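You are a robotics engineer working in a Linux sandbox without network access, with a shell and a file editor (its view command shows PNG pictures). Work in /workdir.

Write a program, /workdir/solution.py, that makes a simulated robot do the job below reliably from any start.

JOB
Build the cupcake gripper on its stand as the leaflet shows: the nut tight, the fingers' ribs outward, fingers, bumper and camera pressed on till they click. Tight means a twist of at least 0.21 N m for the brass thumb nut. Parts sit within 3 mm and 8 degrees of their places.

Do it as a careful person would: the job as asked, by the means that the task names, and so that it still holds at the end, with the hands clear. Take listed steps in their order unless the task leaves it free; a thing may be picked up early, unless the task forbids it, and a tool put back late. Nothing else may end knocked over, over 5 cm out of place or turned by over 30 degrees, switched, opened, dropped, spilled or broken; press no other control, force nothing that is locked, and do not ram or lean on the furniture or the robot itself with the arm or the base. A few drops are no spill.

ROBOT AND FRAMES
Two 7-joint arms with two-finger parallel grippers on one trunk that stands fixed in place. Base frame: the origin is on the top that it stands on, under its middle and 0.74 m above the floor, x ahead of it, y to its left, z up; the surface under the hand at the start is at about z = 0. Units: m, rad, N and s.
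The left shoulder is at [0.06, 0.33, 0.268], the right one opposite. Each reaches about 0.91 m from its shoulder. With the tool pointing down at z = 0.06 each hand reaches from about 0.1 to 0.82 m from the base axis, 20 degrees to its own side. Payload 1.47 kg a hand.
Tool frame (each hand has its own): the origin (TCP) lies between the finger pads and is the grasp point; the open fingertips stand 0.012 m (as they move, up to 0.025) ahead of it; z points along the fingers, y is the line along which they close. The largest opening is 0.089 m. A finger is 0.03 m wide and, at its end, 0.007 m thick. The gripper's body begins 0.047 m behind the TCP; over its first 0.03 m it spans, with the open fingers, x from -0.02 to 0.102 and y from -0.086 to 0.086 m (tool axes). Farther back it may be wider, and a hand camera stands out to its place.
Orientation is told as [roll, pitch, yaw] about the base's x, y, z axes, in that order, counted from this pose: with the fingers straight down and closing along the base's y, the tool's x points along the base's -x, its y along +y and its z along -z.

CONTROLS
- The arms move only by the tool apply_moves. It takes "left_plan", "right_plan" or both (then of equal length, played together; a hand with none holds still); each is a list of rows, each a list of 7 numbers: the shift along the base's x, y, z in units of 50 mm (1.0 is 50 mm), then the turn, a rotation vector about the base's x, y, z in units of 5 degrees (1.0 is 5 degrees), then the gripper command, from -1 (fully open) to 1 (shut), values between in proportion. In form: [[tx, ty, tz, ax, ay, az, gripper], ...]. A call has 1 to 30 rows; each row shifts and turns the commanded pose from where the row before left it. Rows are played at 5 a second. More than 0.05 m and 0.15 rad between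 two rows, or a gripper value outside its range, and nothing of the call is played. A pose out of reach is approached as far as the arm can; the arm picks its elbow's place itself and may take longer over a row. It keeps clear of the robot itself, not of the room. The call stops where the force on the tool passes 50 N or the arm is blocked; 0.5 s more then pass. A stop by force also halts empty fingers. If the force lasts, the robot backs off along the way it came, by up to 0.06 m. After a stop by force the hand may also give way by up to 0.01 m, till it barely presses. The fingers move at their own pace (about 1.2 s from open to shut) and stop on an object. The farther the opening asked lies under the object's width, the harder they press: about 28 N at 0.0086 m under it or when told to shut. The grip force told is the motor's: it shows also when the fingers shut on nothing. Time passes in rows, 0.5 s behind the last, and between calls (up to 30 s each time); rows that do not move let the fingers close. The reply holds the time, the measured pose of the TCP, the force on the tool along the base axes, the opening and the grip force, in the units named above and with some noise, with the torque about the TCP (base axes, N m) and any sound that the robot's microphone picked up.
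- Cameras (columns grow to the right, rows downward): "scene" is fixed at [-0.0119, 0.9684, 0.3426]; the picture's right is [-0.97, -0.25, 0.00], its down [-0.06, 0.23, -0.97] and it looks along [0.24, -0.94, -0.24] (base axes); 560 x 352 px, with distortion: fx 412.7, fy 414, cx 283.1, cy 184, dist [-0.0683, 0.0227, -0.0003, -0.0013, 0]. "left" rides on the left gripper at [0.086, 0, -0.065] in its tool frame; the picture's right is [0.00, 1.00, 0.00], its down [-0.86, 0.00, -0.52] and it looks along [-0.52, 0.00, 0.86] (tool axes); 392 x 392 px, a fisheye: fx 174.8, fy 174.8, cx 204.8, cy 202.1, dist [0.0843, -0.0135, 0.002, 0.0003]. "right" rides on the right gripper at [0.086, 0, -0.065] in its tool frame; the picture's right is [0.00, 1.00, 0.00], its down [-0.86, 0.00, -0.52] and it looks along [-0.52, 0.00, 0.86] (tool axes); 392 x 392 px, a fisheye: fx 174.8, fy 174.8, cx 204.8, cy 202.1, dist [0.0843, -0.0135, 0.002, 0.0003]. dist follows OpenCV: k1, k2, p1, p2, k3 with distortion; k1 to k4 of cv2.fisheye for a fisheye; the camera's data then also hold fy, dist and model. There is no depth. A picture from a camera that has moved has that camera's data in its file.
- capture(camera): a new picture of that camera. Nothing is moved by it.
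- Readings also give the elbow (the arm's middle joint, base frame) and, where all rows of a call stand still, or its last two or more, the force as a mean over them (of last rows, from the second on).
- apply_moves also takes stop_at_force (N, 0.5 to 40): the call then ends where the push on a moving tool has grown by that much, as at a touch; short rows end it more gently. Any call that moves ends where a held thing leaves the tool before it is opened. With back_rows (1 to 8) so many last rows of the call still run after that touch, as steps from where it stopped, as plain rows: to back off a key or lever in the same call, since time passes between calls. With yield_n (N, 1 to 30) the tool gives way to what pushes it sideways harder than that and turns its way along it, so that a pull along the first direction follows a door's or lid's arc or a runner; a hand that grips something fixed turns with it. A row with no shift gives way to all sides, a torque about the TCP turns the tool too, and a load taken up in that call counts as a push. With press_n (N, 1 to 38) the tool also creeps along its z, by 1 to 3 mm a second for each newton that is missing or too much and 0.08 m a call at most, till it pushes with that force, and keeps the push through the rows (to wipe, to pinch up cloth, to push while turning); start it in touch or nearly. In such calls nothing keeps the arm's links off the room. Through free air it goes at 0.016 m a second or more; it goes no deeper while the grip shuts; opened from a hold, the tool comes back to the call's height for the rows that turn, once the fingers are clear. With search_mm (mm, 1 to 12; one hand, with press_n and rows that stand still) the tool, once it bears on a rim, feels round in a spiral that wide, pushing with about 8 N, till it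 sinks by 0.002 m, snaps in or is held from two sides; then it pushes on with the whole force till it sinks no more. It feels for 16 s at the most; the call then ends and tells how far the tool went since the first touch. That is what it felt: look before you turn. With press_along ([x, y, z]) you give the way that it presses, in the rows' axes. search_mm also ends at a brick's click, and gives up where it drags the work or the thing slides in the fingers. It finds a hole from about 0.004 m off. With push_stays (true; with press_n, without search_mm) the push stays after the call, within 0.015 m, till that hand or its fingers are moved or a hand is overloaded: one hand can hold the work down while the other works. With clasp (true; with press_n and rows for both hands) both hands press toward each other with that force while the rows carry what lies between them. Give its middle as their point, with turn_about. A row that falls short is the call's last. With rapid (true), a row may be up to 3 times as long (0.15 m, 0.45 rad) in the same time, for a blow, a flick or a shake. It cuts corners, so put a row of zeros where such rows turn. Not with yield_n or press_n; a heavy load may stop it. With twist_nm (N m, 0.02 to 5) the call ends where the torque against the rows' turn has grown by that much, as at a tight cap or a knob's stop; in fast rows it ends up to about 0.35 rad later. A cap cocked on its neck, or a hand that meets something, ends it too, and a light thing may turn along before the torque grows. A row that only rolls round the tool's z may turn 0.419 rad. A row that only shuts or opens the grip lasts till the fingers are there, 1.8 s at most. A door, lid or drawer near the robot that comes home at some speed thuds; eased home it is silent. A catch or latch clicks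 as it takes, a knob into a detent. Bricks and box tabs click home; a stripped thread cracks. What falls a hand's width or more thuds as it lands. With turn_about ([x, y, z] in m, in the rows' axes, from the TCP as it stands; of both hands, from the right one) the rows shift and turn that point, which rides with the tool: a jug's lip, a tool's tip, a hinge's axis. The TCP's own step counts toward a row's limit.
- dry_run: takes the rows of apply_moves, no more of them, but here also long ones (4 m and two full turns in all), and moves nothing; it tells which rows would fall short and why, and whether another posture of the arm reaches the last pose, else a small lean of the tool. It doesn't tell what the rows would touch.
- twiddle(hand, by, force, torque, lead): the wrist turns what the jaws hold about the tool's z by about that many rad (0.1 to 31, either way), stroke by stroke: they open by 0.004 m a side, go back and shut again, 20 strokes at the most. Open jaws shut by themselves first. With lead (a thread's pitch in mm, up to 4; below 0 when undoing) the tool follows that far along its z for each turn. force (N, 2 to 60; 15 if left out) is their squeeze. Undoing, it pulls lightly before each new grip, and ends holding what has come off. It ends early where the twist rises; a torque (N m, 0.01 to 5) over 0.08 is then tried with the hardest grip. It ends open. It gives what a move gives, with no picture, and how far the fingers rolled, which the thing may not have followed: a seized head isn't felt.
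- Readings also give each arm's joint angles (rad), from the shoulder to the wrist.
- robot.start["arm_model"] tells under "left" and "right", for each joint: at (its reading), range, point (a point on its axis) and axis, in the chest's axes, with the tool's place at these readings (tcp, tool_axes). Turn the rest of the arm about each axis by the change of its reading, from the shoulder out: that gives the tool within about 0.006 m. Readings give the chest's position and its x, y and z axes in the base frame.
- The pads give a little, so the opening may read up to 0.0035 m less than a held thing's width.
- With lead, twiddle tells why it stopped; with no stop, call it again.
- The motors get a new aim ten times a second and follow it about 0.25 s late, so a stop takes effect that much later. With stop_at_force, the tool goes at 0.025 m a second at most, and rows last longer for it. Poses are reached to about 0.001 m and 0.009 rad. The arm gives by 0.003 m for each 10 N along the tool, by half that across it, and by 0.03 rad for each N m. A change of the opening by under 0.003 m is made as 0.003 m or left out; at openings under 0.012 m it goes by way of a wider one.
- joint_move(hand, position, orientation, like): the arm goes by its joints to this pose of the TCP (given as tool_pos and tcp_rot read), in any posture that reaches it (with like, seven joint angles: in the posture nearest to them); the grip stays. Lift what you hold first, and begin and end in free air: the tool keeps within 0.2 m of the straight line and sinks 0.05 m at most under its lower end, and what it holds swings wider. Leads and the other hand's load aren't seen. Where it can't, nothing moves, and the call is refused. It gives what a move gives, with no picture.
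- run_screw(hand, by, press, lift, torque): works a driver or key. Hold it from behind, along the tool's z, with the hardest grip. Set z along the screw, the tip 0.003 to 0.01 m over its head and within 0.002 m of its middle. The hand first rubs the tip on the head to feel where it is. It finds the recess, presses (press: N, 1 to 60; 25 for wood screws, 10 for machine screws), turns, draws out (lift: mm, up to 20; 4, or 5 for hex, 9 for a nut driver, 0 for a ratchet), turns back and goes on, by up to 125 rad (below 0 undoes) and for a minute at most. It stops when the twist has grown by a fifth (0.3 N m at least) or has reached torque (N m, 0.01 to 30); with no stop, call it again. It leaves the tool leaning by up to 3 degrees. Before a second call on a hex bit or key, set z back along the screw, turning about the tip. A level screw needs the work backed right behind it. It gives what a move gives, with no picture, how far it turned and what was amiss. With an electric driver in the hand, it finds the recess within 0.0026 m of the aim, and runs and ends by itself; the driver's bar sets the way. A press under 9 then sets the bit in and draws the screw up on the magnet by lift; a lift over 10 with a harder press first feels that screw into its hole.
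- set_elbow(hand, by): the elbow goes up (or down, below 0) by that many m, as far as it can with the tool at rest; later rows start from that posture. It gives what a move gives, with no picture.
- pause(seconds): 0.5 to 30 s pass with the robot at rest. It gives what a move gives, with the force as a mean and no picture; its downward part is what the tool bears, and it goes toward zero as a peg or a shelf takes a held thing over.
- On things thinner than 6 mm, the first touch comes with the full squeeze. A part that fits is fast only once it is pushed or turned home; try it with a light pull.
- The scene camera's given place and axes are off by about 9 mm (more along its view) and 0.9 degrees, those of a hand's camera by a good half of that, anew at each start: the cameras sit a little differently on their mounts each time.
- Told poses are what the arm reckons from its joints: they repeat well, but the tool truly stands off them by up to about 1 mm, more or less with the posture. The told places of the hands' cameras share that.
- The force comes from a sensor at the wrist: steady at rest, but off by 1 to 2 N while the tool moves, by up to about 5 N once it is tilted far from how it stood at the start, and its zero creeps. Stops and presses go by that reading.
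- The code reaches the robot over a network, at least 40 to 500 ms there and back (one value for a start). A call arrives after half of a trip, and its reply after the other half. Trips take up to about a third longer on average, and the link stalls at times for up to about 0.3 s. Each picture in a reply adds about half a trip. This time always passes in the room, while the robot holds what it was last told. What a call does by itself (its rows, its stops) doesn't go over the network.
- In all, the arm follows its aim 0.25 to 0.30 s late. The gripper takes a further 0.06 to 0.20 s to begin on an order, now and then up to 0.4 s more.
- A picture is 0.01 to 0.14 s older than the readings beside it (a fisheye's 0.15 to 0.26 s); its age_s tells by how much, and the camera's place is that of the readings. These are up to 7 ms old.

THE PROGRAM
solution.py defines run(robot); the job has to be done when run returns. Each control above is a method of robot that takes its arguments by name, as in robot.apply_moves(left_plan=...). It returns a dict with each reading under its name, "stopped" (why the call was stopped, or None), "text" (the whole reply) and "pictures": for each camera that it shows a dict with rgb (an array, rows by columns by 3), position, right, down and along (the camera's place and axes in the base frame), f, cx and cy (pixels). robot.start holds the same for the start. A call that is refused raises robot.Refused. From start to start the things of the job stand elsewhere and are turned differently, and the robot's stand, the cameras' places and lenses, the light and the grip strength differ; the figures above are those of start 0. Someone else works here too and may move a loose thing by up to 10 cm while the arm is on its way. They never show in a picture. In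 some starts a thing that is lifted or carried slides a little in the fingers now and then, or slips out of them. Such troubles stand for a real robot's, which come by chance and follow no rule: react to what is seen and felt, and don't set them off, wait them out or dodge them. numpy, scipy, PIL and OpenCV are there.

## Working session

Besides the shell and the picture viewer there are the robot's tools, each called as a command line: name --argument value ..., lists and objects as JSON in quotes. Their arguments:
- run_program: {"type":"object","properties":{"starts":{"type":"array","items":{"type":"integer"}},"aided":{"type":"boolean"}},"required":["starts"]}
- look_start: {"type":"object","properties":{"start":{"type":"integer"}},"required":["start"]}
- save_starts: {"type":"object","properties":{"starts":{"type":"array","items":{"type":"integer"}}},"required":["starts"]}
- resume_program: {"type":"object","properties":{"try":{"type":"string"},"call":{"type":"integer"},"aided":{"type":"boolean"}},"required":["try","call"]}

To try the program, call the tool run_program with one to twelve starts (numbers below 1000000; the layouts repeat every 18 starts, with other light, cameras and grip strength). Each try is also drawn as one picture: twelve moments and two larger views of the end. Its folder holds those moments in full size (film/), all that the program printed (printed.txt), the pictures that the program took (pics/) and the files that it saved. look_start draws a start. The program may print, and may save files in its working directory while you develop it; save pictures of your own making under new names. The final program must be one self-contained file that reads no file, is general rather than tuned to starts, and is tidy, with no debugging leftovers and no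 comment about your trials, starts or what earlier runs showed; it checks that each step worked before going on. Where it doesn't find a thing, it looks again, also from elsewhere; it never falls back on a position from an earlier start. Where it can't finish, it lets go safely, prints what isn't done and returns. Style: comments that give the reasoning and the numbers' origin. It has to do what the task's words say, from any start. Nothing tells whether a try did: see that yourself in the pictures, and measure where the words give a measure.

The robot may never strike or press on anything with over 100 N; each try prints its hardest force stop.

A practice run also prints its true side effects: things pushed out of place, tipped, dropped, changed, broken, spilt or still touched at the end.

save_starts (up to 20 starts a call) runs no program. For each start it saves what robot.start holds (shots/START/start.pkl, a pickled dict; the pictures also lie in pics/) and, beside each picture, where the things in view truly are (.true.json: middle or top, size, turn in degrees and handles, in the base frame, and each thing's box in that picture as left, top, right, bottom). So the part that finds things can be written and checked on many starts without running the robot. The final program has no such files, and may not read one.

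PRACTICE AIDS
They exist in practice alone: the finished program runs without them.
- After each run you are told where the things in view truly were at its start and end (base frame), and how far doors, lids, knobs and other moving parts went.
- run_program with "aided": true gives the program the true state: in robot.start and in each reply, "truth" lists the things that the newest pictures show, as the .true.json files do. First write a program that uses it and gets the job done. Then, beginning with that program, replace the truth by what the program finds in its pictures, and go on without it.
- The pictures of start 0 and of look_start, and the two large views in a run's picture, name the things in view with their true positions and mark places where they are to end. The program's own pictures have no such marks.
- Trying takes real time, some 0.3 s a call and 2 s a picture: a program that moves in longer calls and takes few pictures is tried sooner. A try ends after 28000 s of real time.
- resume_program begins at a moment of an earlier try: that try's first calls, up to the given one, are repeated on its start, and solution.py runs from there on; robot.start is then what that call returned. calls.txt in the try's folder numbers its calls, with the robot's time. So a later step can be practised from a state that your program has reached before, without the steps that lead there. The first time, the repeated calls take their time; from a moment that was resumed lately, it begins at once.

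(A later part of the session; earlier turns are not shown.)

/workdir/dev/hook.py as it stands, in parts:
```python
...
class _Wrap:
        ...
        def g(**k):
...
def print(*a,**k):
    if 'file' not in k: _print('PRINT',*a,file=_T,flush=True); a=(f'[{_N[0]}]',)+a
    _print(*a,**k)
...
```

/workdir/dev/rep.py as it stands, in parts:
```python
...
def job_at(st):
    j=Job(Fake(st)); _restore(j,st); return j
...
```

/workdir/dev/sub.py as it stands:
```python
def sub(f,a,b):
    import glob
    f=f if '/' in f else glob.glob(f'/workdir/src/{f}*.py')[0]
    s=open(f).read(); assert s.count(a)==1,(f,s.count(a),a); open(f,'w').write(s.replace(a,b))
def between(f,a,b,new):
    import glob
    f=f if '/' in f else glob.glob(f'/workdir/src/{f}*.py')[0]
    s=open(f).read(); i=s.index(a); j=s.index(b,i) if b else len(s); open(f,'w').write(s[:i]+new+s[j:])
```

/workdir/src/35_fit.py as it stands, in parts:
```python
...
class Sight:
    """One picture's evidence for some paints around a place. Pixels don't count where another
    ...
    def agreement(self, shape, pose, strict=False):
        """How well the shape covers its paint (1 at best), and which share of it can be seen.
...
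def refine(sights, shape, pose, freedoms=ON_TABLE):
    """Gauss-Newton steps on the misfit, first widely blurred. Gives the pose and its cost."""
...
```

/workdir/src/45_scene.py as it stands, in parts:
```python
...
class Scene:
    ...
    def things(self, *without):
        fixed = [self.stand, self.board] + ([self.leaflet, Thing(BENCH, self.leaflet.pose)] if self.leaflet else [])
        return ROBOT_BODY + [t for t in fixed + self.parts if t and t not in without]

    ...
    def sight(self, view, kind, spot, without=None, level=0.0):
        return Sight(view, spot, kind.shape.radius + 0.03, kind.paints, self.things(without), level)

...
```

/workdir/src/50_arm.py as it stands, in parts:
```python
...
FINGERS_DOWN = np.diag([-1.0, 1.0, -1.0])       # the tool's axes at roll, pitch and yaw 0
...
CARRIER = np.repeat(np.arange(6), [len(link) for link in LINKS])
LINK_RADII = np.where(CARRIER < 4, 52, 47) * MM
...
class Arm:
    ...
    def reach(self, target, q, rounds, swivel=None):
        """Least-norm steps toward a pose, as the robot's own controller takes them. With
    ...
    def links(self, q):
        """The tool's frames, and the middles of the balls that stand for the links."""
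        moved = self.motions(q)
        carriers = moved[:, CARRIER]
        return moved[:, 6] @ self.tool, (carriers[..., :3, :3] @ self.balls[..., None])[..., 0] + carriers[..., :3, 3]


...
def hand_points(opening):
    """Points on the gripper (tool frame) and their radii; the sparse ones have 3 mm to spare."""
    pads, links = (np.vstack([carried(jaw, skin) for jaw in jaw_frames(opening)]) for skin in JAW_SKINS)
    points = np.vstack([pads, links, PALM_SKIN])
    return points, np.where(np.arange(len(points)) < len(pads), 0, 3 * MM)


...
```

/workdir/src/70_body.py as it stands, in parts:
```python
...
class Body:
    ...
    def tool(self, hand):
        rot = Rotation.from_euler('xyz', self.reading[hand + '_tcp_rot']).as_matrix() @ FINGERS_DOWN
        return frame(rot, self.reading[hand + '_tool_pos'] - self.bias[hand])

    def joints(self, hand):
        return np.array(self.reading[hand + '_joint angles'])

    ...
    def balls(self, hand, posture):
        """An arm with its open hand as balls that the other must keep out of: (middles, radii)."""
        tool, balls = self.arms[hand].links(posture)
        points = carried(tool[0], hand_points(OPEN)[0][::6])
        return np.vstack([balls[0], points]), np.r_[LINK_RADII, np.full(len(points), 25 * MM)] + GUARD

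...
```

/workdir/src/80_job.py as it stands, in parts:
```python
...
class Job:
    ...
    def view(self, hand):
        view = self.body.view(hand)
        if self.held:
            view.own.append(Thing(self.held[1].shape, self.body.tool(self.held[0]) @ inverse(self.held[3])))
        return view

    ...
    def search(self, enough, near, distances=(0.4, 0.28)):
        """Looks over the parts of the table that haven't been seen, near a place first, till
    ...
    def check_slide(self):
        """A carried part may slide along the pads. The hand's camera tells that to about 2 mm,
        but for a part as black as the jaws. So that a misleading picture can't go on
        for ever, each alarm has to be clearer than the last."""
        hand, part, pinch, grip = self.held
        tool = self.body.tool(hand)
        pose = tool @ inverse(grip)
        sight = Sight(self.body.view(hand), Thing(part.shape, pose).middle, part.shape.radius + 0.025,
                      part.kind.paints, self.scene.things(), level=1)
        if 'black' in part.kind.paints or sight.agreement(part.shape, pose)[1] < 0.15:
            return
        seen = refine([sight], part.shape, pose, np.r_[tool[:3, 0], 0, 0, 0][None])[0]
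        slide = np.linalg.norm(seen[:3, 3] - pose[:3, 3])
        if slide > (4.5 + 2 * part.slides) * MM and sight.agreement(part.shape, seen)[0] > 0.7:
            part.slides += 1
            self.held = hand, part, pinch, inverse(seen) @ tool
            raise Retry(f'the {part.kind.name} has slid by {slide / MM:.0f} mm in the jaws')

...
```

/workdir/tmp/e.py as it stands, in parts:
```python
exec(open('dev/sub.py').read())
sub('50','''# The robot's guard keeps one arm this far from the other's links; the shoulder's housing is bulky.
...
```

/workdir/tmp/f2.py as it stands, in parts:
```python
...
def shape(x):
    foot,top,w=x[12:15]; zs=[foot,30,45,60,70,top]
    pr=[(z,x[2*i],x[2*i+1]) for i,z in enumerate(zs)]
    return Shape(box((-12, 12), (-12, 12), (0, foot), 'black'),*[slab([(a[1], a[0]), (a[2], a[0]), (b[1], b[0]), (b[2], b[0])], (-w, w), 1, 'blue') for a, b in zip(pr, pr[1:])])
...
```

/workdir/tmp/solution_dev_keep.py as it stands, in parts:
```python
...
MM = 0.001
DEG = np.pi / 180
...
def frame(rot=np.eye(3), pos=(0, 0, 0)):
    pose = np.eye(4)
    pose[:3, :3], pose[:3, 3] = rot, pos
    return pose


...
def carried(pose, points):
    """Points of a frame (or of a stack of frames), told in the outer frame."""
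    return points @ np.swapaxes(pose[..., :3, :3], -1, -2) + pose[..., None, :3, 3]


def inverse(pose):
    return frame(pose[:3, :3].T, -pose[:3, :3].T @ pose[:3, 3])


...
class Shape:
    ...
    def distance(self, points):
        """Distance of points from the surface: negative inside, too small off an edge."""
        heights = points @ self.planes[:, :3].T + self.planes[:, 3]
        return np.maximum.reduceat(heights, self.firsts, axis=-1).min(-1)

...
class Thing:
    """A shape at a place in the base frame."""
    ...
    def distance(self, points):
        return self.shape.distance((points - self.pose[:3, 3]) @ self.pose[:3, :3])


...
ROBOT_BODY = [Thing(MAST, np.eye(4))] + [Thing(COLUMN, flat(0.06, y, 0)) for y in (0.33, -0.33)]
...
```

View /workdir/tmp/a.png

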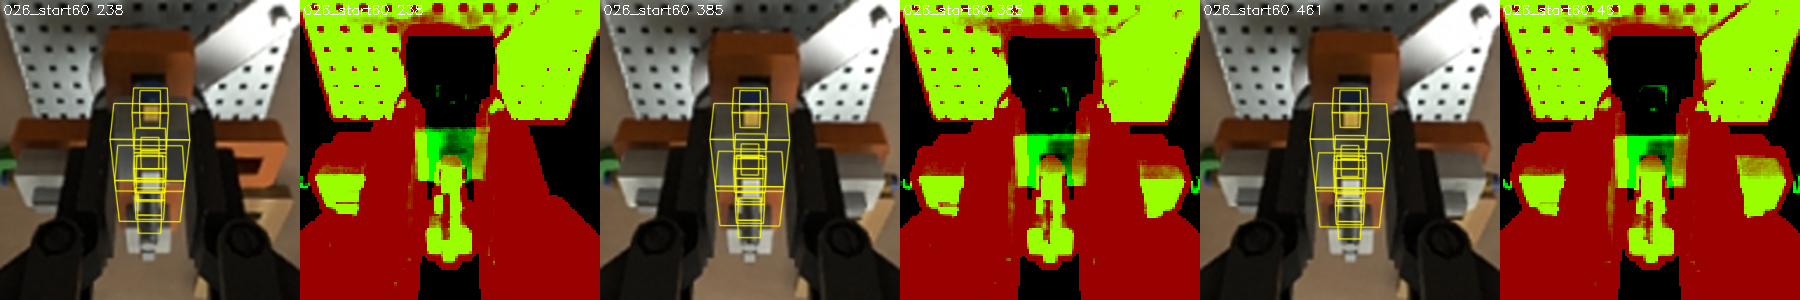

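```bash
cd /workdir && export OMP_NUM_THREADS=1 && cat > tmp/slide0.py <<'E'
exec(open('dev/rep.py').read())
import os
out=[]
for d in sorted(glob.glob('runs/02[0346]_*')):
    if not os.path.exists(d+'/dev.pkl'): continue
    D=pickle.load(open(d+'/dev.pkl','rb'))
    for e in D['log']:
        st=e['state']
        if not st['held'] or not e['truth']: continue
        j=job_at(st); hand,part,pinch,grip=j.held; tool=j.body.tool(hand); pose=tool@inverse(grip)
        if np.linalg.norm((pose-st['stand'])[:2,3])>0.09 or hand!=e['hand']: continue
        mid=Thing(part.shape,pose).middle
        T=[t for t in e['truth'] if t['name'].endswith(part.kind.name) or (part.kind.name in('hub','disc','nut') and part.kind.name in t['name'])]
        t=min(T,key=lambda t:np.linalg.norm(t['centre']-mid)); out.append(dict(run=d[5:],e=e,kind=part.kind.name,off=(t['centre']-mid)@tool[:3,:3],tilt=t['tilt']))
pickle.dump(out,open('tmp/slide.pkl','wb')); print(len(out))
E
python3 tmp/slide0.py; cat > tmp/slide1.py <<'E'
exec(open('dev/rep.py').read())
O=pickle.load(open('tmp/slide.pkl','rb'))
def est(o,paints=None):
    e=o['e']; j=job_at(e['state']); j.robot.capture=lambda camera:{'pictures':{camera:e['pic']}}
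    hand,part,pinch,grip=j.held; tool=j.body.tool(hand); pose=tool@inverse(grip)
    s=Sight(j.body.view(hand),Thing(part.shape,pose).middle,part.shape.radius+0.025,paints or part.kind.paints,j.scene.things(),level=1)
    seen=refine([s],part.shape,pose,np.r_[tool[:3,0],0,0,0][None])[0]
    return (seen-pose)[:3,3]@tool[:3,0]*1000,s.agreement(part.shape,pose),s.agreement(part.shape,seen)
for kind,paints in eval(sys.argv[1]):
    R=[(o,*est(o,paints)) for o in O if o['kind']==kind]
    err=np.array([x-o['off'][0]*1000 for o,x,_,_ in R]); print(kind,paints,len(R),'err',np.percentile(err,[0,2,10,50,90,98,100]).round(1))
    for o,x,a,b in R:
        if abs(x)>4.5 or abs(o['off'][0])>0.0035: print('   ',o['run'],o['e']['n'],'est %.1f'%x,'true',(o['off']*1000).round(1),o['tilt'],np.round(np.array([*a,*b],float),2))
E
python3 tmp/slide1.py "[('mount',None),('mount',['grey']),('hub',None),('disc',None)]" > tmp/oA & python3 tmp/slide1.py "[('finger',None),('nut',None),('bumper',None)]" > tmp/oB; wait; cat tmp/oA tmp/oB | cut -c1-110
```

```text
608
mount None 207 err [-24.5 -23.4 -13.3  -0.9   1.9   5.7   6.9]
    020_start23 174 est -15.7 true [-0.3  0.3  0.2] 0 [0.71 0.46 0.79 0.31]
    020_start23 206 est 5.9 true [0.2 0.  0.5] 0 [0.92 0.7  0.93 0.64]
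    020_start24 240 est 1.5 true [3.6 0.3 0. ] 1 [0.91 0.48 0.93 0.5 ]
    020_start27 86 est 5.0 true [4.6 0.2 0.4] 0 [0.84 0.46 0.94 0.52]
    023_start29 105 est -0.1 true [4.  1.4 0. ] 1 [0.87 0.48 0.87 0.48]
    023_start31 176 est 4.8 true [-0.   0.1  5.2] 2 [0.94 0.67 0.97 0.63]
    023_start33 237 est -23.2 true [-1.2 -0.2  0.3] 0 [0.37 0.44 0.46 0.25]
    023_start33 259 est -20.9 true [ 0.7  0.1 -0.2] 0 [0.47 0.45 0.53 0.27]
    023_start33 286 est -18.3 true [ 3.3 -0.2  0.2] 0 [0.47 0.45 0.41 0.27]
    023_start33 309 est -20.9 true [ 1.1 -0.1 -0.3] 0 [0.43 0.44 0.46 0.26]
    023_start33 333 est -18.1 true [ 4.3  0.2 -0.2] 0 [0.54 0.45 0.46 0.27]
    023_start33 358 est -21.2 true [ 0.5 -0.5 -0.3] 0 [0.38 0.44 0.44 0.24]
    023_start33 383 est -16.9 true [ 4.   0.2 -0.5] 0 [0.54 0.46 0.45 0.29]
    023_start33 406 est -20.1 true [ 1.4 -0.4  0.2] 1 [0.46 0.45 0.45 0.26]
    023_start33 429 est -18.9 true [ 3.5 -0.2 -0.5] 0 [0.51 0.45 0.42 0.26]
    023_start50 333 est 4.5 true [ 2.1 -0.1  5. ] 2 [0.75 0.48 0.84 0.54]
    024_start38 214 est 5.6 true [-0.6  0.5  9. ] 4 [0.9  0.71 0.94 0.67]
    024_start45 169 est 4.7 true [-0.7  0.1  8.9] 3 [0.86 0.5  0.95 0.55]
    024_start46 108 est 6.7 true [ 0.6 -0.4 -0.6] 0 [0.78 0.7  0.78 0.66]
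    024_start46 143 est 6.7 true [ 0.2  0.1 -0.6] 0 [0.78 0.67 0.8  0.62]
    024_start46 171 est -7.8 true [0.5 0.1 1.9] 1 [0.63 0.71 0.64 0.72]
    024_start46 223 est -15.3 true [ 2.1 -0.4 -0. ] 0 [0.57 0.46 0.44 0.29]
    026_start54 181 est 5.4 true [-1.4 -0.2  8.8] 3 [0.81 0.7  0.85 0.65]
    026_start60 124 est -12.2 true [-0.3 -0.1  4.2] 2 [0.65 0.46 0.53 0.37]
    026_start60 238 est -20.1 true [0.4 0.5 3.1] 1 [0.64 0.44 0.73 0.25]
    026_start60 385 est -23.3 true [ 0.8 -0.   0. ] 0 [0.61 0.45 0.77 0.23]
    026_start60 410 est -23.7 true [-0.8  0.  -0.2] 0 [0.64 0.45 0.82 0.23]
    026_start60 435 est -23.2 true [0.2 0.7 0.3] 0 [0.65 0.44 0.82 0.23]
    026_start60 461 est -24.1 true [ 0.4 -0.1 -0.2] 0 [0.62 0.45 0.78 0.23]
    026_start60 489 est -24.6 true [-1.   0.3  0.4] 1 [0.59 0.43 0.82 0.21]
    026_start60 513 est -23.4 true [ 1.1  0.8 -0. ] 1 [0.57 0.45 0.77 0.24]
    026_start60 536 est -22.7 true [-0.1  0.5  0.3] 0 [0.58 0.44 0.76 0.23]
    026_start60 561 est -23.2 true [-0.2  0.5  0.5] 1 [0.59 0.44 0.78 0.23]
    026_start60 584 est -17.9 true [-0.5 -0.1 -0.3] 1 [0.58 0.44 0.74 0.26]
mount ['grey'] 207 err [-10.2  -8.5  -4.   -0.8   1.7   5.2   7.6]
    020_start23 174 est -5.7 true [-0.3  0.3  0.2] 0 [0.79 0.46 0.82 0.41]
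    020_start24 240 est 1.6 true [3.6 0.3 0. ] 1 [0.93 0.48 0.95 0.5 ]
    020_start27 86 est 5.1 true [4.6 0.2 0.4] 0 [0.84 0.46 0.94 0.52]
    023_start29 105 est 0.3 true [4.  1.4 0. ] 1 [0.9  0.48 0.9  0.49]
    023_start31 176 est 4.8 true [-0.   0.1  5.2] 2 [0.94 0.67 0.97 0.63]
    023_start33 237 est -9.1 true [-1.2 -0.2  0.3] 0 [0.71 0.44 0.8  0.34]
    023_start33 259 est -7.5 true [ 0.7  0.1 -0.2] 0 [0.77 0.45 0.81 0.38]
    023_start33 286 est -5.3 true [ 3.3 -0.2  0.2] 0 [0.8  0.45 0.81 0.39]
    023_start33 309 est -7.2 true [ 1.1 -0.1 -0.3] 0 [0.77 0.44 0.82 0.37]
    023_start33 333 est -3.3 true [ 4.3  0.2 -0.2] 0 [0.83 0.45 0.82 0.41]
    023_start33 358 est -9.6 true [ 0.5 -0.5 -0.3] 0 [0.75 0.44 0.79 0.34]
    023_start33 383 est -4.1 true [ 4.   0.2 -0.5] 0 [0.83 0.46 0.83 0.42]
    023_start33 406 est -4.7 true [ 1.4 -0.4  0.2] 1 [0.8  0.45 0.81 0.4 ]
    023_start33 429 est -5.1 true [ 3.5 -0.2 -0.5] 0 [0.83 0.45 0.82 0.4 ]
    024_start38 214 est 5.2 true [-0.6  0.5  9. ] 4 [0.91 0.71 0.95 0.67]
    024_start45 169 est 4.5 true [-0.7  0.1  8.9] 3 [0.86 0.5  0.95 0.54]
    024_start46 108 est 8.3 true [ 0.6 -0.4 -0.6] 0 [0.84 0.7  0.82 0.65]
    024_start46 143 est 7.7 true [ 0.2  0.1 -0.6] 0 [0.86 0.67 0.86 0.62]
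    024_start46 171 est -8.1 true [0.5 0.1 1.9] 1 [0.7  0.71 0.71 0.72]
    024_start46 223 est -6.4 true [ 2.1 -0.4 -0. ] 0 [0.7  0.46 0.75 0.39]
    026_start54 181 est 5.6 true [-1.4 -0.2  8.8] 3 [0.9  0.7  0.93 0.65]
    026_start60 385 est -5.7 true [ 0.8 -0.   0. ] 0 [0.72 0.45 0.77 0.39]
    026_start60 410 est -8.6 true [-0.8  0.  -0.2] 0 [0.72 0.45 0.81 0.35]
    026_start60 435 est -6.3 true [0.2 0.7 0.3] 0 [0.73 0.44 0.78 0.37]
    026_start60 461 est -6.4 true [ 0.4 -0.1 -0.2] 0 [0.7  0.45 0.76 0.38]
    026_start60 489 est -9.4 true [-1.   0.3  0.4] 1 [0.68 0.43 0.77 0.32]
    026_start60 513 est -4.8 true [ 1.1  0.8 -0. ] 1 [0.72 0.45 0.78 0.4 ]
    026_start60 536 est -5.3 true [-0.1  0.5  0.3] 0 [0.74 0.44 0.79 0.39]
    026_start60 584 est -8.2 true [-0.5 -0.1 -0.3] 1 [0.71 0.44 0.78 0.35]
hub None 47 err [-2.2 -2.1 -1.3 -0.4  0.7  1.4  2.1]
disc None 44 err [-1.4 -1.3 -0.6  0.3  1.1  1.5  1.6]
finger None 181 err [-3.  -2.5 -1.8  0.   2.4  6.5 11. ]
    023_start18 376 est 12.0 true [ 1.  -1.1 14.1] 1 [0.77 0.48 0.87 0.44]
    023_start18 596 est 4.5 true [ 0.9 -0.4  1.9] 0 [0.94 0.48 0.95 0.45]
    023_start31 516 est 4.6 true [-1.4 -0.2  3.5] 0 [0.94 0.49 0.94 0.47]
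    026_start49 334 est 4.8 true [-1.6  0.7  2.3] 0 [0.95 0.49 0.95 0.46]
    026_start49 501 est 4.7 true [ 1.4 -0.4  2.2] 1 [0.93 0.47 0.95 0.45]
    026_start53 338 est 5.0 true [-1.3  0.1  2.9] 0 [0.93 0.42 0.94 0.4 ]
    026_start54 512 est 5.0 true [-1.3 -0.   3.5] 0 [0.93 0.47 0.95 0.45]
    026_start54 681 est 8.3 true [-1.6 -1.   7.9] 0 [0.87 0.47 0.91 0.44]
    026_start55 377 est 5.9 true [-1.  -0.4  4.9] 0 [0.9  0.36 0.94 0.34]
    026_start55 578 est 8.2 true [ 1.6  0.2 13.3] 0 [0.92 0.26 0.98 0.28]
nut None 44 err [-3.4 -2.9 -2.3 -1.4  0.2  1.   3.4]
bumper None 44 err [-0.7 -0.4  0.4  1.3  2.4  3.2  5.4]
```

```bash
cd /workdir && python3 - <<'E'
exec(open('dev/sub.py').read())
sub('80','''        """A carried part may slide along the pads. The hand's camera tells that to about 2 mm,
        but for a part as black as the jaws. So that a misleading picture can't go on
        for ever, each alarm has to be clearer than the last."""''','''        """A part may sit so far along the pads that the hand couldn't feel its way to the hole.
        The hand's camera shows that, but for a part as black as the jaws. So that a misleading
        picture can't go on for ever, each alarm has to be clearer than the last."""''')
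sub('80',"if slide > (4.5 + 2 * part.slides) * MM and sight.agreement(part.shape, seen)[0] > 0.7:","if slide > (7 + 4 * part.slides) * MM and sight.agreement(part.shape, seen)[0] > 0.85:")
E
cat > solution.py <<'E'
def run(robot):
    print(robot.start['left_joint angles'], robot.start['right_joint angles'], robot.start['left_elbow'])
    r=robot.dry_run(left_plan=[[0,0,-0.1,0,0,0,0.02]]*3); print(r['text'])
    r=robot.apply_moves(left_plan=[[0,0,-0.06,0,0,0,0.02]]*4); print(r['text'])
E
```

```text
(no output)
```

resume_program --try "026_start60" --call 144

```text
start 60: the program ran to its end; ended at 290 s after 2 calls; force stops 0; side effects: none; picture: runs/027_start60/film.png
truly, at the start (base frame, m): orange cross hub middle [0.317, 0.178, 0.008], turned 91.0 degrees; white finger mount middle [0.382, 0.295, 0.019], turned -121.0 degrees; white finger mount middle [0.201, -0.044, 0.019], turned -112.0 degrees; white finger mount middle [0.191, -0.276, 0.019], turned -40.0 degrees; white finger mount middle [0.089, 0.055, 0.019], turned 19.0 degrees; red clamp disc middle [0.292, -0.296, 0.005], turned 0.0 degrees; brass thumb nut middle [0.27, -0.194, 0.008], turned -84.0 degrees; green palm bumper middle [0.396, 0.01, 0.009], turned 50.0 degrees; black camera middle [0.163, -0.334, 0.012], turned -5.0 degrees; blue finger middle [0.294, 0.01, 0.011], turned 92.0 degrees; blue finger middle [0.084, -0.079, 0.011], turned 140.0 degrees; blue finger middle [0.396, -0.286, 0.011], turned -67.0 degrees; blue finger middle [0.386, -0.398, 0.011], turned -134.0 degrees; cupcake gripper leaflet middle [0.559, -0.08, 0.133], turned -90.0 degrees; parts board middle [0.2, 0.155, 0.008], turned -90.0 degrees
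truly, at the end (base frame, m): orange cross hub middle [0.29, -0.08, 0.074], turned 90.0 degrees; white finger mount middle [0.382, 0.295, 0.019], turned -121.0 degrees; white finger mount middle [0.332, -0.08, 0.087], turned 0.0 degrees; white finger mount middle [0.191, -0.276, 0.019], turned -40.0 degrees; white finger mount middle [0.089, 0.055, 0.019], turned 19.0 degrees; red clamp disc middle [0.292, -0.296, 0.005], turned 0.0 degrees; brass thumb nut middle [0.27, -0.194, 0.008], turned -84.0 degrees; green palm bumper middle [0.396, 0.01, 0.009], turned 50.0 degrees; black camera middle [0.163, -0.334, 0.012], turned -5.0 degrees; blue finger middle [0.294, 0.01, 0.011], turned 92.0 degrees; blue finger middle [0.084, -0.079, 0.011], turned 140.0 degrees; blue finger middle [0.396, -0.286, 0.011], turned -67.0 degrees; blue finger middle [0.386, -0.398, 0.011], turned -134.0 degrees; cupcake gripper leaflet middle [0.559, -0.08, 0.133], turned -90.0 degrees; parts board middle [0.2, 0.155, 0.008], turned -90.0 degrees
[1.335, 0.707, 0.026, 1.553, -0.023, 0.874, 0.667] [-2.269, -0.103, -0.075, 1.604, -0.007, 1.696, 0.75] [0.1121, 0.106, 0.4571]
left hand would fall short: row 3 (row 3: the arm would meet the robot's body; short by 0.005 m and 0.0 rad; no clear posture reaches the last pose from here; it does with the tool turned by [-0.262, -0.017, 0.0] rad about the base axes)
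time_s: 290.2
left_tool_pos: [0.1923, -0.2774, 0.0445]
left_tcp_rot: [0.003, 0.005, 2.438]
left_contact_force: [-0.1, 0.6, -0.1]
left_ft_torque: [-0.11, -0.02, 0.01]
left_width: 0.0432
left_grasp_force: 0.0
left_joint angles: [1.335, 0.721, 0.026, 1.555, -0.023, 0.859, 0.667]
left_elbow: [0.113, 0.103, 0.454]
left hand out of reach, approached as far as the arm can: row 4 (row 4: the arm would meet the robot's body; short by 0.003 m and 0.0 rad)
right_tool_pos: [-0.236, -0.6287, 0.4152]
right_tcp_rot: [0.038, -0.042, 0.045]
right_contact_force: [-0.1, -0.1, -0.2]
right_ft_torque: [0.02, -0.03, 0.01]
right_width: 0.04
right_grasp_force: 0.1
right_joint angles: [-2.269, -0.103, -0.075, 1.604, -0.007, 1.696, 0.75]
right_elbow: [0.0429, -0.344, 0.565]
left joints allow a turn about the tool's z of: [0.0, -2.094]
chest position: [-0.0001, -0.0, 0.2681]
chest axes: [[1.0, 0.0, 0.0], [0.0, 1.0, 0.0], [0.0, 0.0, 1.0]]
```

```bash
cd /workdir && grep -h "out of reach\|blocked" runs/02[0346]_*/trace.txt | sed 's/.*\(out of reach\|blocked\)//; s/row [0-9]*//g; s/short by.*//' | sort | uniq -c | sort -rn | head; grep -c "out of reach" runs/02[0346]_*/trace.txt | grep -v ":0"; cat > tmp/short.py <<'E'
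exec(open('dev/rep.py').read())
import os,re
for d in sorted(glob.glob('runs/02[0346]_*')):
    if not os.path.exists(d+'/dev.pkl'): continue
    T=[l for l in open(d+'/trace.txt') if ('out of reach' in l or 'blocked' in l) and l[0].isdigit()]
    if not T: continue
    D=pickle.load(open(d+'/dev.pkl','rb')); last=-9
    for l in T:
        n=int(l.split()[0])
        if n-last<4: last=n; continue
        last=n; hand='left' if l.split()[2]=='l' else 'right'
        p=np.array(eval(re.search(r' p (\[.*?\])',l).group(1)))*MM; r=np.array(eval(re.search(r' r (\[.*?\])',l).group(1)))*DEG
        e=max((e for e in D['log'] if e['n']<=n),key=lambda e:e['n']); j=job_at(e['state']); arm=j.body.arms[hand]
        tool=frame(Rotation.from_euler('xyz',r).as_matrix()@FINGERS_DOWN,p); q0=j.body.joints(hand)
        Q=[m for m in open(d+'/trace.txt') if m[0].isdigit() and int(m.split()[0])<=n and int(m.split()[0])>e['n'] and m.split()[1]=='joint' and m.split()[2]==hand[0]]
        if Q: q0=np.array(eval(re.search(r'q=(\[.*?\])',Q[-1]).group(1)))
        q=arm.reach(tool,[q0],30)[0]; t,balls=arm.links(q); g=ROBOT_BODY[0].distance(balls[0])-LINK_RADII; k=g.argmin()
        hp=carried(t[0],hand_points(0.044)[0]); gh=ROBOT_BODY[0].distance(hp)
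        oc=ROBOT_BODY[1:][hand=='left']; gc=oc.distance(balls[0])-LINK_RADII; 
        print(d[5:],n,hand[0],(p*1000).round(),q[0].round(1),'mast link %.0f'%(g[k]*1000),CARRIER[k],(balls[0,k]*1000).round(),'hand %.0f'%(gh.min()*1000),'othercol %.0f'%(gc.min()*1000),re.search(r'(out of reach|blocked).*',l).group(0)[-70:-25])
E
export OMP_NUM_THREADS=1; python3 tmp/short.py
```

```text
     23 , approached as far as the arm can:  (: the arm would meet the robot's body; 
      4 , approached as far as the arm can:  (: the arm would meet the other arm; 
      2  (arm near the other arm); the commanded pose is now the measured one.
      2  (arm near the other arm)
runs/020_start23/trace.txt:3
runs/020_start24/trace.txt:1
runs/023_start33/trace.txt:2
runs/023_start34/trace.txt:4
runs/023_start41/trace.txt:3
runs/024_start34/trace.txt:4
runs/026_start51/trace.txt:2
runs/026_start52/trace.txt:4
runs/026_start59/trace.txt:3
runs/026_start60/trace.txt:1
020_start23 244 l [ 176. -250.   48.] [ 1.2  0.6  0.2  1.7 -0.2  0.8  0.2] mast link 113 2 [114. 187. 454.] hand 155 othercol 46  4: the arm would meet the robot's body; shor
020_start24 145 l [ 192. -278.   46.] [ 1.3  0.7  0.   1.5 -0.   0.9 -2.5] mast link 93 2 [ 99. 167. 440.] hand 156 othercol 47  4: the arm would meet the robot's body; shor
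023_start33 96 l [  97. -189.  135.] [1.5 0.3 0.  2.  0.  0.9 1.6] mast link 76 5 [  92. -114.  382.] hand 89 othercol 52 row 14: the arm would meet the other arm; sho
023_start34 263 l [ 181. -325.   60.] [ 1.3  0.7 -0.   1.5  0.5  0.8  1.8] mast link 95 2 [103. 163. 435.] hand 192 othercol 70  3: the arm would meet the robot's body; shor
023_start34 285 r [ 167. -340.   40.] [-0.  -0.3  0.   3.  -0.   1.  -0. ] mast link 161 1 [  64. -248.  268.] hand 237 othercol 453  1: the arm would meet the robot's body; shor
023_start41 202 l [ 175. -251.   50.] [ 1.2  0.6  0.2  1.7 -0.2  0.8  0.2] mast link 114 2 [113. 188. 454.] hand 156 othercol 46  4: the arm would meet the robot's body; shor
024_start34 285 l [ 181. -326.   60.] [ 1.3  0.7 -0.   1.5  0.5  0.8  1.8] mast link 95 2 [103. 163. 435.] hand 191 othercol 69  3: the arm would meet the robot's body; shor
024_start34 310 r [ 167. -340.   38.] [-0.  -0.2  0.   3.  -0.   1.  -0. ] mast link 161 1 [  64. -248.  268.] hand 237 othercol 452  1: the arm would meet the robot's body; shor
024_start46 290 l [ 197. -281.   88.] [ 1.1  0.7  0.4  1.5 -0.3  1.  -0.3] mast link 131 2 [138. 184. 442.] hand 186 othercol 51 blocked
024_start46 295 l [ 211. -271.   98.] [ 1.3  0.6  0.   1.5 -0.   1.   2.6] mast link 107 2 [ 99. 181. 453.] hand 153 othercol 67 blocked
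026_start51 65 l [  95. -189.  136.] [ 1.5  0.3  0.   2.  -0.   0.9  1.6] mast link 74 5 [  90. -113.  384.] hand 89 othercol 52 ow 14: the arm would meet the other arm; shor
026_start52 294 l [ 183. -325.   62.] [ 1.3  0.7 -0.   1.5  0.5  0.7  1.8] mast link 95 2 [103. 163. 436.] hand 193 othercol 71  3: the arm would meet the robot's body; shor
026_start52 320 r [ 167. -342.   38.] [-0.1 -0.3  0.   3.  -0.   1.  -0. ] mast link 161 1 [  65. -248.  268.] hand 239 othercol 452  1: the arm would meet the robot's body; shor
026_start59 178 l [ 173. -251.   49.] [ 1.2  0.6  0.2  1.7 -0.2  0.8  0.2] mast link 113 2 [112. 187. 454.] hand 156 othercol 44 ot's body; short by 0.008 m and 0.0 rad) head
026_start60 328 l [ 195. -267.   47.] [1.3 1.  0.  1.  0.1 1.5 0.2] mast link 94 2 [117. 125. 380.] hand 199 othercol 67  1: the arm would meet the robot's body; shor
```

```bash
cd /workdir; wc -l src/*.py; cat src/50_arm.py
```

```text
     1 src/00_head.py
   152 src/10_geometry.py
    78 src/20_shapes.py
   107 src/25_kinds.py
   157 src/30_view.py
   106 src/35_fit.py
   167 src/40_finders.py
   164 src/45_scene.py
   286 src/50_arm.py
   275 src/60_plan.py
   105 src/70_body.py
   522 src/80_job.py
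  2120 total


# --------------------------------------------------------------------------
# The arms: kinematics, and room to move
# --------------------------------------------------------------------------

FINGERS_DOWN = np.diag([-1.0, 1.0, -1.0])       # the tool's axes at roll, pitch and yaw 0
LIMIT_MARGIN = 0.15     # rad; nearer to a joint's end the arm swings its elbow about

# Balls that cover the links, for each joint those that it carries: mm from the shoulder with all
# joints at 0, for the right arm. The left is its mirror image. Each link is cranked to one side.
LINKS = [[(0, 0, 0), (0, 40, 0)],
         [(0, 82, 0), (0, 84, 55), (0, 82, 110), (0, 40, 135), (0, 0, 140)],
         [(0, 0, 190), (12, 0, 240), (52, 8, 293), (52, -38, 293)],
         [(52, -85, 293), (15, -90, 333), (-22, -85, 368), (-25, -42, 380), (-25, 0, 380), (-25, 0, 432)],
         [(-25, 0, 485), (-25, -25, 530), (-25, -55, 580), (-25, -60, 635)],
         [(-25, 0, 635), (-63, 0, 640), (-101, 0, 635), (-101, 0, 685), (-101, 0, 732)]]
CARRIER = np.repeat(np.arange(6), [len(link) for link in LINKS])
LINK_RADII = np.where(CARRIER < 4, 52, 47) * MM
LINK_BALL = Shape(rod(55, (-50, 50), 'white', sides=8))     # as it is drawn
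LINK_SPARE = 8 * MM     # the leaflet's place is known to about that
# The robot's own guard stops an arm 12 mm from a link, and a hand 78 mm from a column's axis.
GUARD = 14 * MM
GUARDED = [Thing(Shape(rod(75, (0, 330), 'white', sides=16)), column.pose) for column in ROBOT_BODY[1:]]


class Arm:
    """One arm as the chain of joint axes in robot.start. All methods take stacks of postures."""

    def __init__(self, start, hand):
        model = start['arm_model'][hand]
        chest = frame(np.array(start['chest axes']).T, start['chest position'])
        self.at = np.array(model['at'])
        self.low, self.high = np.array(model['range']).T + [[LIMIT_MARGIN], [-LIMIT_MARGIN]]
        self.low[3] = 0.55      # the elbow is straight at 0.40
        self.low[5] = 0.2       # the wrist at 0; bent the other way, the camera comes near the forearm
        self.points = carried(chest, np.array(model['point']))
        self.axes = np.array([chest[:3, :3] @ unit(a) for a in model['axis']])
        self.tool = chest @ frame(np.array(model['tool_axes']).T, model['tcp'])
        self.crosses = np.array([np.cross(np.eye(3), a) for a in self.axes])
        self.shoulder = self.points[0]
        upright = self.shoulder + np.vstack(LINKS) * (MM, MM if hand == 'right' else -MM, MM)
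        self.balls = np.array([carried(inverse(motion), ball[None])[0]
                               for motion, ball in zip(self.motions(np.zeros(7))[0, CARRIER], upright)])

    def motions(self, q):
        """How what each joint carries has moved from where it was at the start."""
        q = np.atleast_2d(q)
        sines, versines = np.sin(q - self.at)[..., None, None], 1 - np.cos(q - self.at)[..., None, None]
        moved = np.tile(np.eye(4), (len(q), 7, 1, 1))
        moved[..., :3, :3] += sines * self.crosses + versines * (self.crosses @ self.crosses)
        moved[..., :3, 3] = self.points - (moved[..., :3, :3] @ self.points[..., None])[..., 0]
        for j in range(1, 7):
            moved[:, j] = moved[:, j - 1] @ moved[:, j]
        return moved

    def chain(self, q):
        """The tool's frames, and a point on each joint's axis and that axis."""
        moved = self.motions(q)
        points, axes = ((moved[..., :3, :3] @ v[..., None])[..., 0] for v in (self.points, self.axes))
        return moved[:, 6] @ self.tool, points + moved[..., :3, 3], axes

    def reach(self, target, q, rounds, swivel=None):
        """Least-norm steps toward a pose, as the robot's own controller takes them. With
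        `swivel`, the spare freedom draws the third joint there. Gives postures and which are good."""
        q = np.array(q, float)
        for done in range(rounds):
            tool, points, axes = self.chain(q)
            error = np.hstack([target[:3, 3] - tool[:, :3, 3], 0.3 * Rotation.from_matrix(
                target[:3, :3] @ tool[:, :3, :3].transpose(0, 2, 1)).as_rotvec()])
            jacobian = np.concatenate([np.cross(axes, tool[:, None, :3, 3] - points), 0.3 * axes], 2)
            step = np.zeros_like(q)
            if swivel is not None and done < rounds - 6:
                step[:, 2] = 0.5 * (swivel - q[:, 2])
            square = jacobian.transpose(0, 2, 1) @ jacobian + 1e-4 * np.eye(6)
            step += (jacobian @ np.linalg.solve(square, (error - (step[:, None] @ jacobian)[:, 0])[..., None]))[..., 0]
            q += step / np.maximum(1, abs(step).max(1, keepdims=True) / 0.4)
        if swivel is not None:
            q = wrap(q - (self.low + self.high) / 2) + (self.low + self.high) / 2
        return q, (np.linalg.norm(error, axis=1) < MM) & self.allows(q)

    def allows(self, q):
        return ((q > self.low) & (q < self.high)).all(-1)

    def azimuth(self, point):
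        """The first joint's angle that faces a point."""
        return np.arctan2(point[1] - self.shoulder[1], point[0] - self.shoulder[0]) * np.sign(self.axes[0, 2])

    def postures(self, target):
        """Postures for a pose, the most natural first: elbow up, wrist straight, joints off their ends."""
        wrist = target[:3, 3] - 0.247 * target[:3, 2]       # the wrist's axis lies 76 mm beside this
        if np.linalg.norm(wrist - self.shoulder) > 0.73:
            return np.zeros((0, 7))
        seeds = np.array([[self.azimuth(wrist), 0.1, swivel, 1.9, roll, 1.1, 0]
                          for swivel in (0, -0.7, 0.7, -1.4, 1.4) for roll in (0, -1.5, 1.5, 3)])
        tool = self.chain(seeds)[0]
        seeds[:, 6] = np.arctan2(tool[:, :3, 1] @ target[:3, 0], tool[:, :3, 0] @ target[:3, 0])
        seeds[:, 6] *= np.sign(self.axes[6] @ self.tool[:3, 2])
        q, good = self.reach(target, seeds, 30, swivel=seeds[:, 2])
        q = q[good][np.unique(q[good].round(1), axis=0, return_index=True)[1]]
        return q[np.argsort(self.strain(q))]

    def strain(self, q):
        room = np.minimum(q - self.low, self.high - q)
        return abs(q[..., 2]) + 0.5 * abs(q[..., 4]) + 0.1 * abs(q[..., 6]) + 3 * np.maximum(0, 0.4 - room).sum(-1)

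    def follow(self, q, poses):
        """The postures that straight moves through these poses lead to from each of q,
        as [pose, q], and which of q get through."""
        trail, good = [], np.ones(len(q), bool)
        for pose in poses:
            moved, fine = self.reach(pose, q, 5)
            good &= fine & (abs(moved - q).max(1) < 0.4)
            q = moved
            trail.append(q)
        return np.array(trail), good

    def links(self, q):
        """The tool's frames, and the middles of the balls that stand for the links."""
        moved = self.motions(q)
        carriers = moved[:, CARRIER]
        return moved[:, 6] @ self.tool, (carriers[..., :3, :3] @ self.balls[..., None])[..., 0] + carriers[..., :3, 3]


PALM_SKIN = PALM.skin(18 * MM)
JAW_SKINS = JAW.pieces[0].skin(6 * MM), JAW.pieces[1].skin(14 * MM)


def hand_points(opening):
    """Points on the gripper (tool frame) and their radii; the sparse ones have 3 mm to spare."""
    pads, links = (np.vstack([carried(jaw, skin) for jaw in jaw_frames(opening)]) for skin in JAW_SKINS)
    points = np.vstack([pads, links, PALM_SKIN])
    return points, np.where(np.arange(len(points)) < len(pads), 0, 3 * MM)


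def gaps(points, radii, things, enough=0.04, table=True):
    """For each set of balls [set, ball], its least distance from the things and the table."""
    radii = np.broadcast_to(radii, points.shape[:2])
    least = np.minimum((points[..., 2] - radii).min(1) if table else np.full(len(points), enough), enough)
    low, high, widest = points.min((0, 1)), points.max((0, 1)), radii.max()
    for thing in things:
        middle, reach = thing.middle, thing.shape.radius + enough
        if np.linalg.norm(middle - middle.clip(low, high)) < reach + widest:
            near = ((points - middle) ** 2).sum(-1) < (reach + radii) ** 2
            np.minimum.at(least, np.nonzero(near)[0], thing.distance(points[near]) - radii[near])
    return least


def ball_gaps(points, radii, others, other_radii):
    """The same against other balls [set, ball]."""
    squares = (points ** 2).sum(-1)[..., None] + (others ** 2).sum(-1)[:, None] - 2 * points @ others.transpose(0, 2, 1)
    return (np.sqrt(squares.clip(0)) - radii[:, None] - other_radii).min((1, 2))


def straight(a, b, step=0.01, angle=0.08):
    """Poses on the straight way from a to b, without a."""
    twist = rotation_between(a, b)
    shift = b[:3, 3] - a[:3, 3]
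    count = max(1, int(np.ceil(max(np.linalg.norm(shift) / step, np.linalg.norm(twist) / angle) - 1e-6)))
    return [frame(turn(t * twist) @ a[:3, :3], a[:3, 3] + t * shift) for t in np.arange(1, count + 1) / count]


def through(poses, step=0.01):
    """Poses along a chain of straight ways, with its start."""
    return np.array([poses[0]] + [p for a, b in zip(poses, poses[1:]) for p in straight(a, b, step)])


class Room:
    """What one arm, with its hand at an opening and perhaps a load, has to keep clear of."""

    def __init__(self, arm, things, opening, load=None, other_arm=None):
        self.arm, self.things, self.other_arm = arm, things, other_arm
        self.points, self.radii = hand_points(opening)
        self.hand, self.hand_radii = self.points[::2], self.radii[::2]
        if load is not None:
            self.points, self.radii = np.vstack([self.points, load]), np.r_[self.radii, np.zeros(len(load))]

    def hand_gaps(self, tools):
        return np.minimum(gaps(carried(tools, self.points), self.radii, self.things),
                          gaps(carried(tools, self.hand), self.hand_radii, GUARDED, table=False))

    def body_gaps(self, q):
        """The links against the things, and links and hand against the arms."""
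        tool, balls = self.arm.links(q)
        hand, radii = carried(tool, self.hand), LINK_RADII + LINK_SPARE
        shoulder, inner, wrist = CARRIER < 2, CARRIER < 4, CARRIER == 5
        aside = [t for t in self.things if np.linalg.norm(t.pose[:2, 3] - self.arm.shoulder[:2]) > 0.02]
        least = np.minimum.reduce([
            gaps(balls[:, ~shoulder], radii[~shoulder], self.things + GUARDED),
            gaps(balls[:, shoulder], radii[shoulder], aside),
            ball_gaps(hand, self.hand_radii, balls[:, inner], LINK_RADII[inner] + GUARD),
            ball_gaps(balls[:, wrist], radii[wrist], balls[:, shoulder], LINK_RADII[shoulder] + GUARD)])
        if self.other_arm is not None:
            others, other_radii = self.other_arm
            least = np.minimum(least, ball_gaps(np.hstack([balls, hand]), np.r_[radii, self.hand_radii],
                                                others[None], other_radii))
        return least

    def allows(self, q, ends):
        """Which postures keep the hand 30 mm clear, and the links 5 mm. Over one of the `ends`
        (tool, hand's gap, links' gap) that has less, it need only get better by 1 mm for each
        5 mm that the hand goes aside; a turn counts by what it moves 0.1 m away."""
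        tools, for_hand, for_links = self.arm.chain(q)[0], 0.03, 5 * MM
        for end, hand_gap, body_gap in ends:
            aside = np.linalg.norm(tools[:, :2, 3] - end[:2, 3], axis=1) \
                + 0.1 * Rotation.from_matrix(tools[:, :3, :3] @ end[:3, :3].T).magnitude()
            for_hand = np.minimum(for_hand, hand_gap - 2 * MM + aside / 5)
            for_links = np.minimum(for_links, body_gap - 2 * MM + aside / 5)
        return (self.hand_gaps(tools) > for_hand) & (self.body_gaps(q) > for_links)

    def is_free(self, a, b, ends):
        """Whether the straight way in joint space is allowed. Most bad ways fail on a coarse first pass."""
        q = np.linspace(a, b, int(abs(b - a).max() / 0.025) + 5)
        return self.allows(q[2::5], ends).all() and self.allows(q, ends).all()

    def stops(self, q, goal, directions):
        """Postures for a way that begins or ends at q: along straight lines from there, and
        drawn in toward a high posture."""
        tool, stops = self.arm.chain(q)[0][0], []
        for direction in directions:
            trail, _ = self.arm.follow([q], [shifted(tool, far * direction) for far in np.arange(1, 13) * 0.02])
            stops += list(trail[2::3, 0])
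        for first, last in ((q[0], q[6]), (q[0], goal[6]), (0.0, q[6])):
            high = np.array([first, *HIGH_POSTURE, last])
            stops += [high, (q + high) / 2]
        return [stop for stop in stops if self.arm.allows(stop)]

    def ends(self, *postures):
        q = np.array(postures)
        tools = self.arm.chain(q)[0]
        return list(zip(tools, self.hand_gaps(tools), self.body_gaps(q)))

    def route(self, start, goal):
        """Postures from start to goal between which the joints can move straight, or None.
        If rising won't get the hand out of a tight spot, it may slant off to any side."""
        ends = self.ends(start, goal)
        for directions in ([EZ], [EZ] + [turn(a * EZ) @ unit((2, 0, 1)) for a in np.arange(0, 360, 45) * DEG]):
            stops = np.array(self.stops(start, goal, directions) + self.stops(goal, goal, directions))
            way = self.shortest(np.vstack([start, goal, stops[self.allows(stops, ends)]]), ends)
            if way is not None:
                return way
        return None

    def way_out(self, start):
        """Postures that lead out of a tight spot. Each step is the best of 80 small random ones:
        the roomiest, and the nearest to the high posture."""
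        way, ends, chance = [start], self.ends(start), np.random.default_rng()
        high = np.array([0, *HIGH_POSTURE, start[6]])
        for _ in range(60):
            trials = way[-1] + chance.normal(0, 0.03, (80, 7)) * (1, 1, 1, 1, 2, 2, 2)
            trials = trials[self.arm.allows(trials) & self.allows(trials, ends)]
            if len(trials):
                room = self.hand_gaps(self.arm.chain(trials)[0]) + self.body_gaps(trials)
                best = trials[np.argmax(room - 0.1 * np.linalg.norm(trials - high, axis=1))]
                if len(way) > 1 and self.is_free(way[-2], best, ends):
                    way[-1] = best
                elif self.is_free(way[-1], best, ends):
                    way.append(best)
        return way

    def shortest(self, nodes, ends):
        """The shortest free way from the first posture to the second by way of the others.
        A leg is only checked when a shortest way wants it."""
        lengths = np.linalg.norm((nodes[:, None] - nodes) * (1, 1, 0.7, 0.7, 0.4, 0.4, 0.25), axis=2) + 0.15
        checked = set()
        for _ in range(400):
            before = dijkstra(lengths, indices=0, return_predecessors=True)[1]
            if before[1] < 0:
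                return None
            way = [1]
            while way[0]:
                way.insert(0, before[way[0]])
            for i, j in zip(way, way[1:]):
                if (i, j) not in checked and not self.is_free(nodes[i], nodes[j], ends):
                    lengths[i, j] = lengths[j, i] = np.inf
                    break
                checked.add((i, j))
            else:
                return nodes[way]
        return None


# Joints 2 to 6 with the fingers down, 0.4 m up: drawn in to 0.3 m from the shoulder, and
# 0.42 m out, where the elbow doesn't stand back toward the other arm.
HIGH_POSTURE = [-0.6, 0, 2.05, 0, 1.69]
IDLE_POSTURE = [-0.1, 0, 1.6, 0, 1.7]
```

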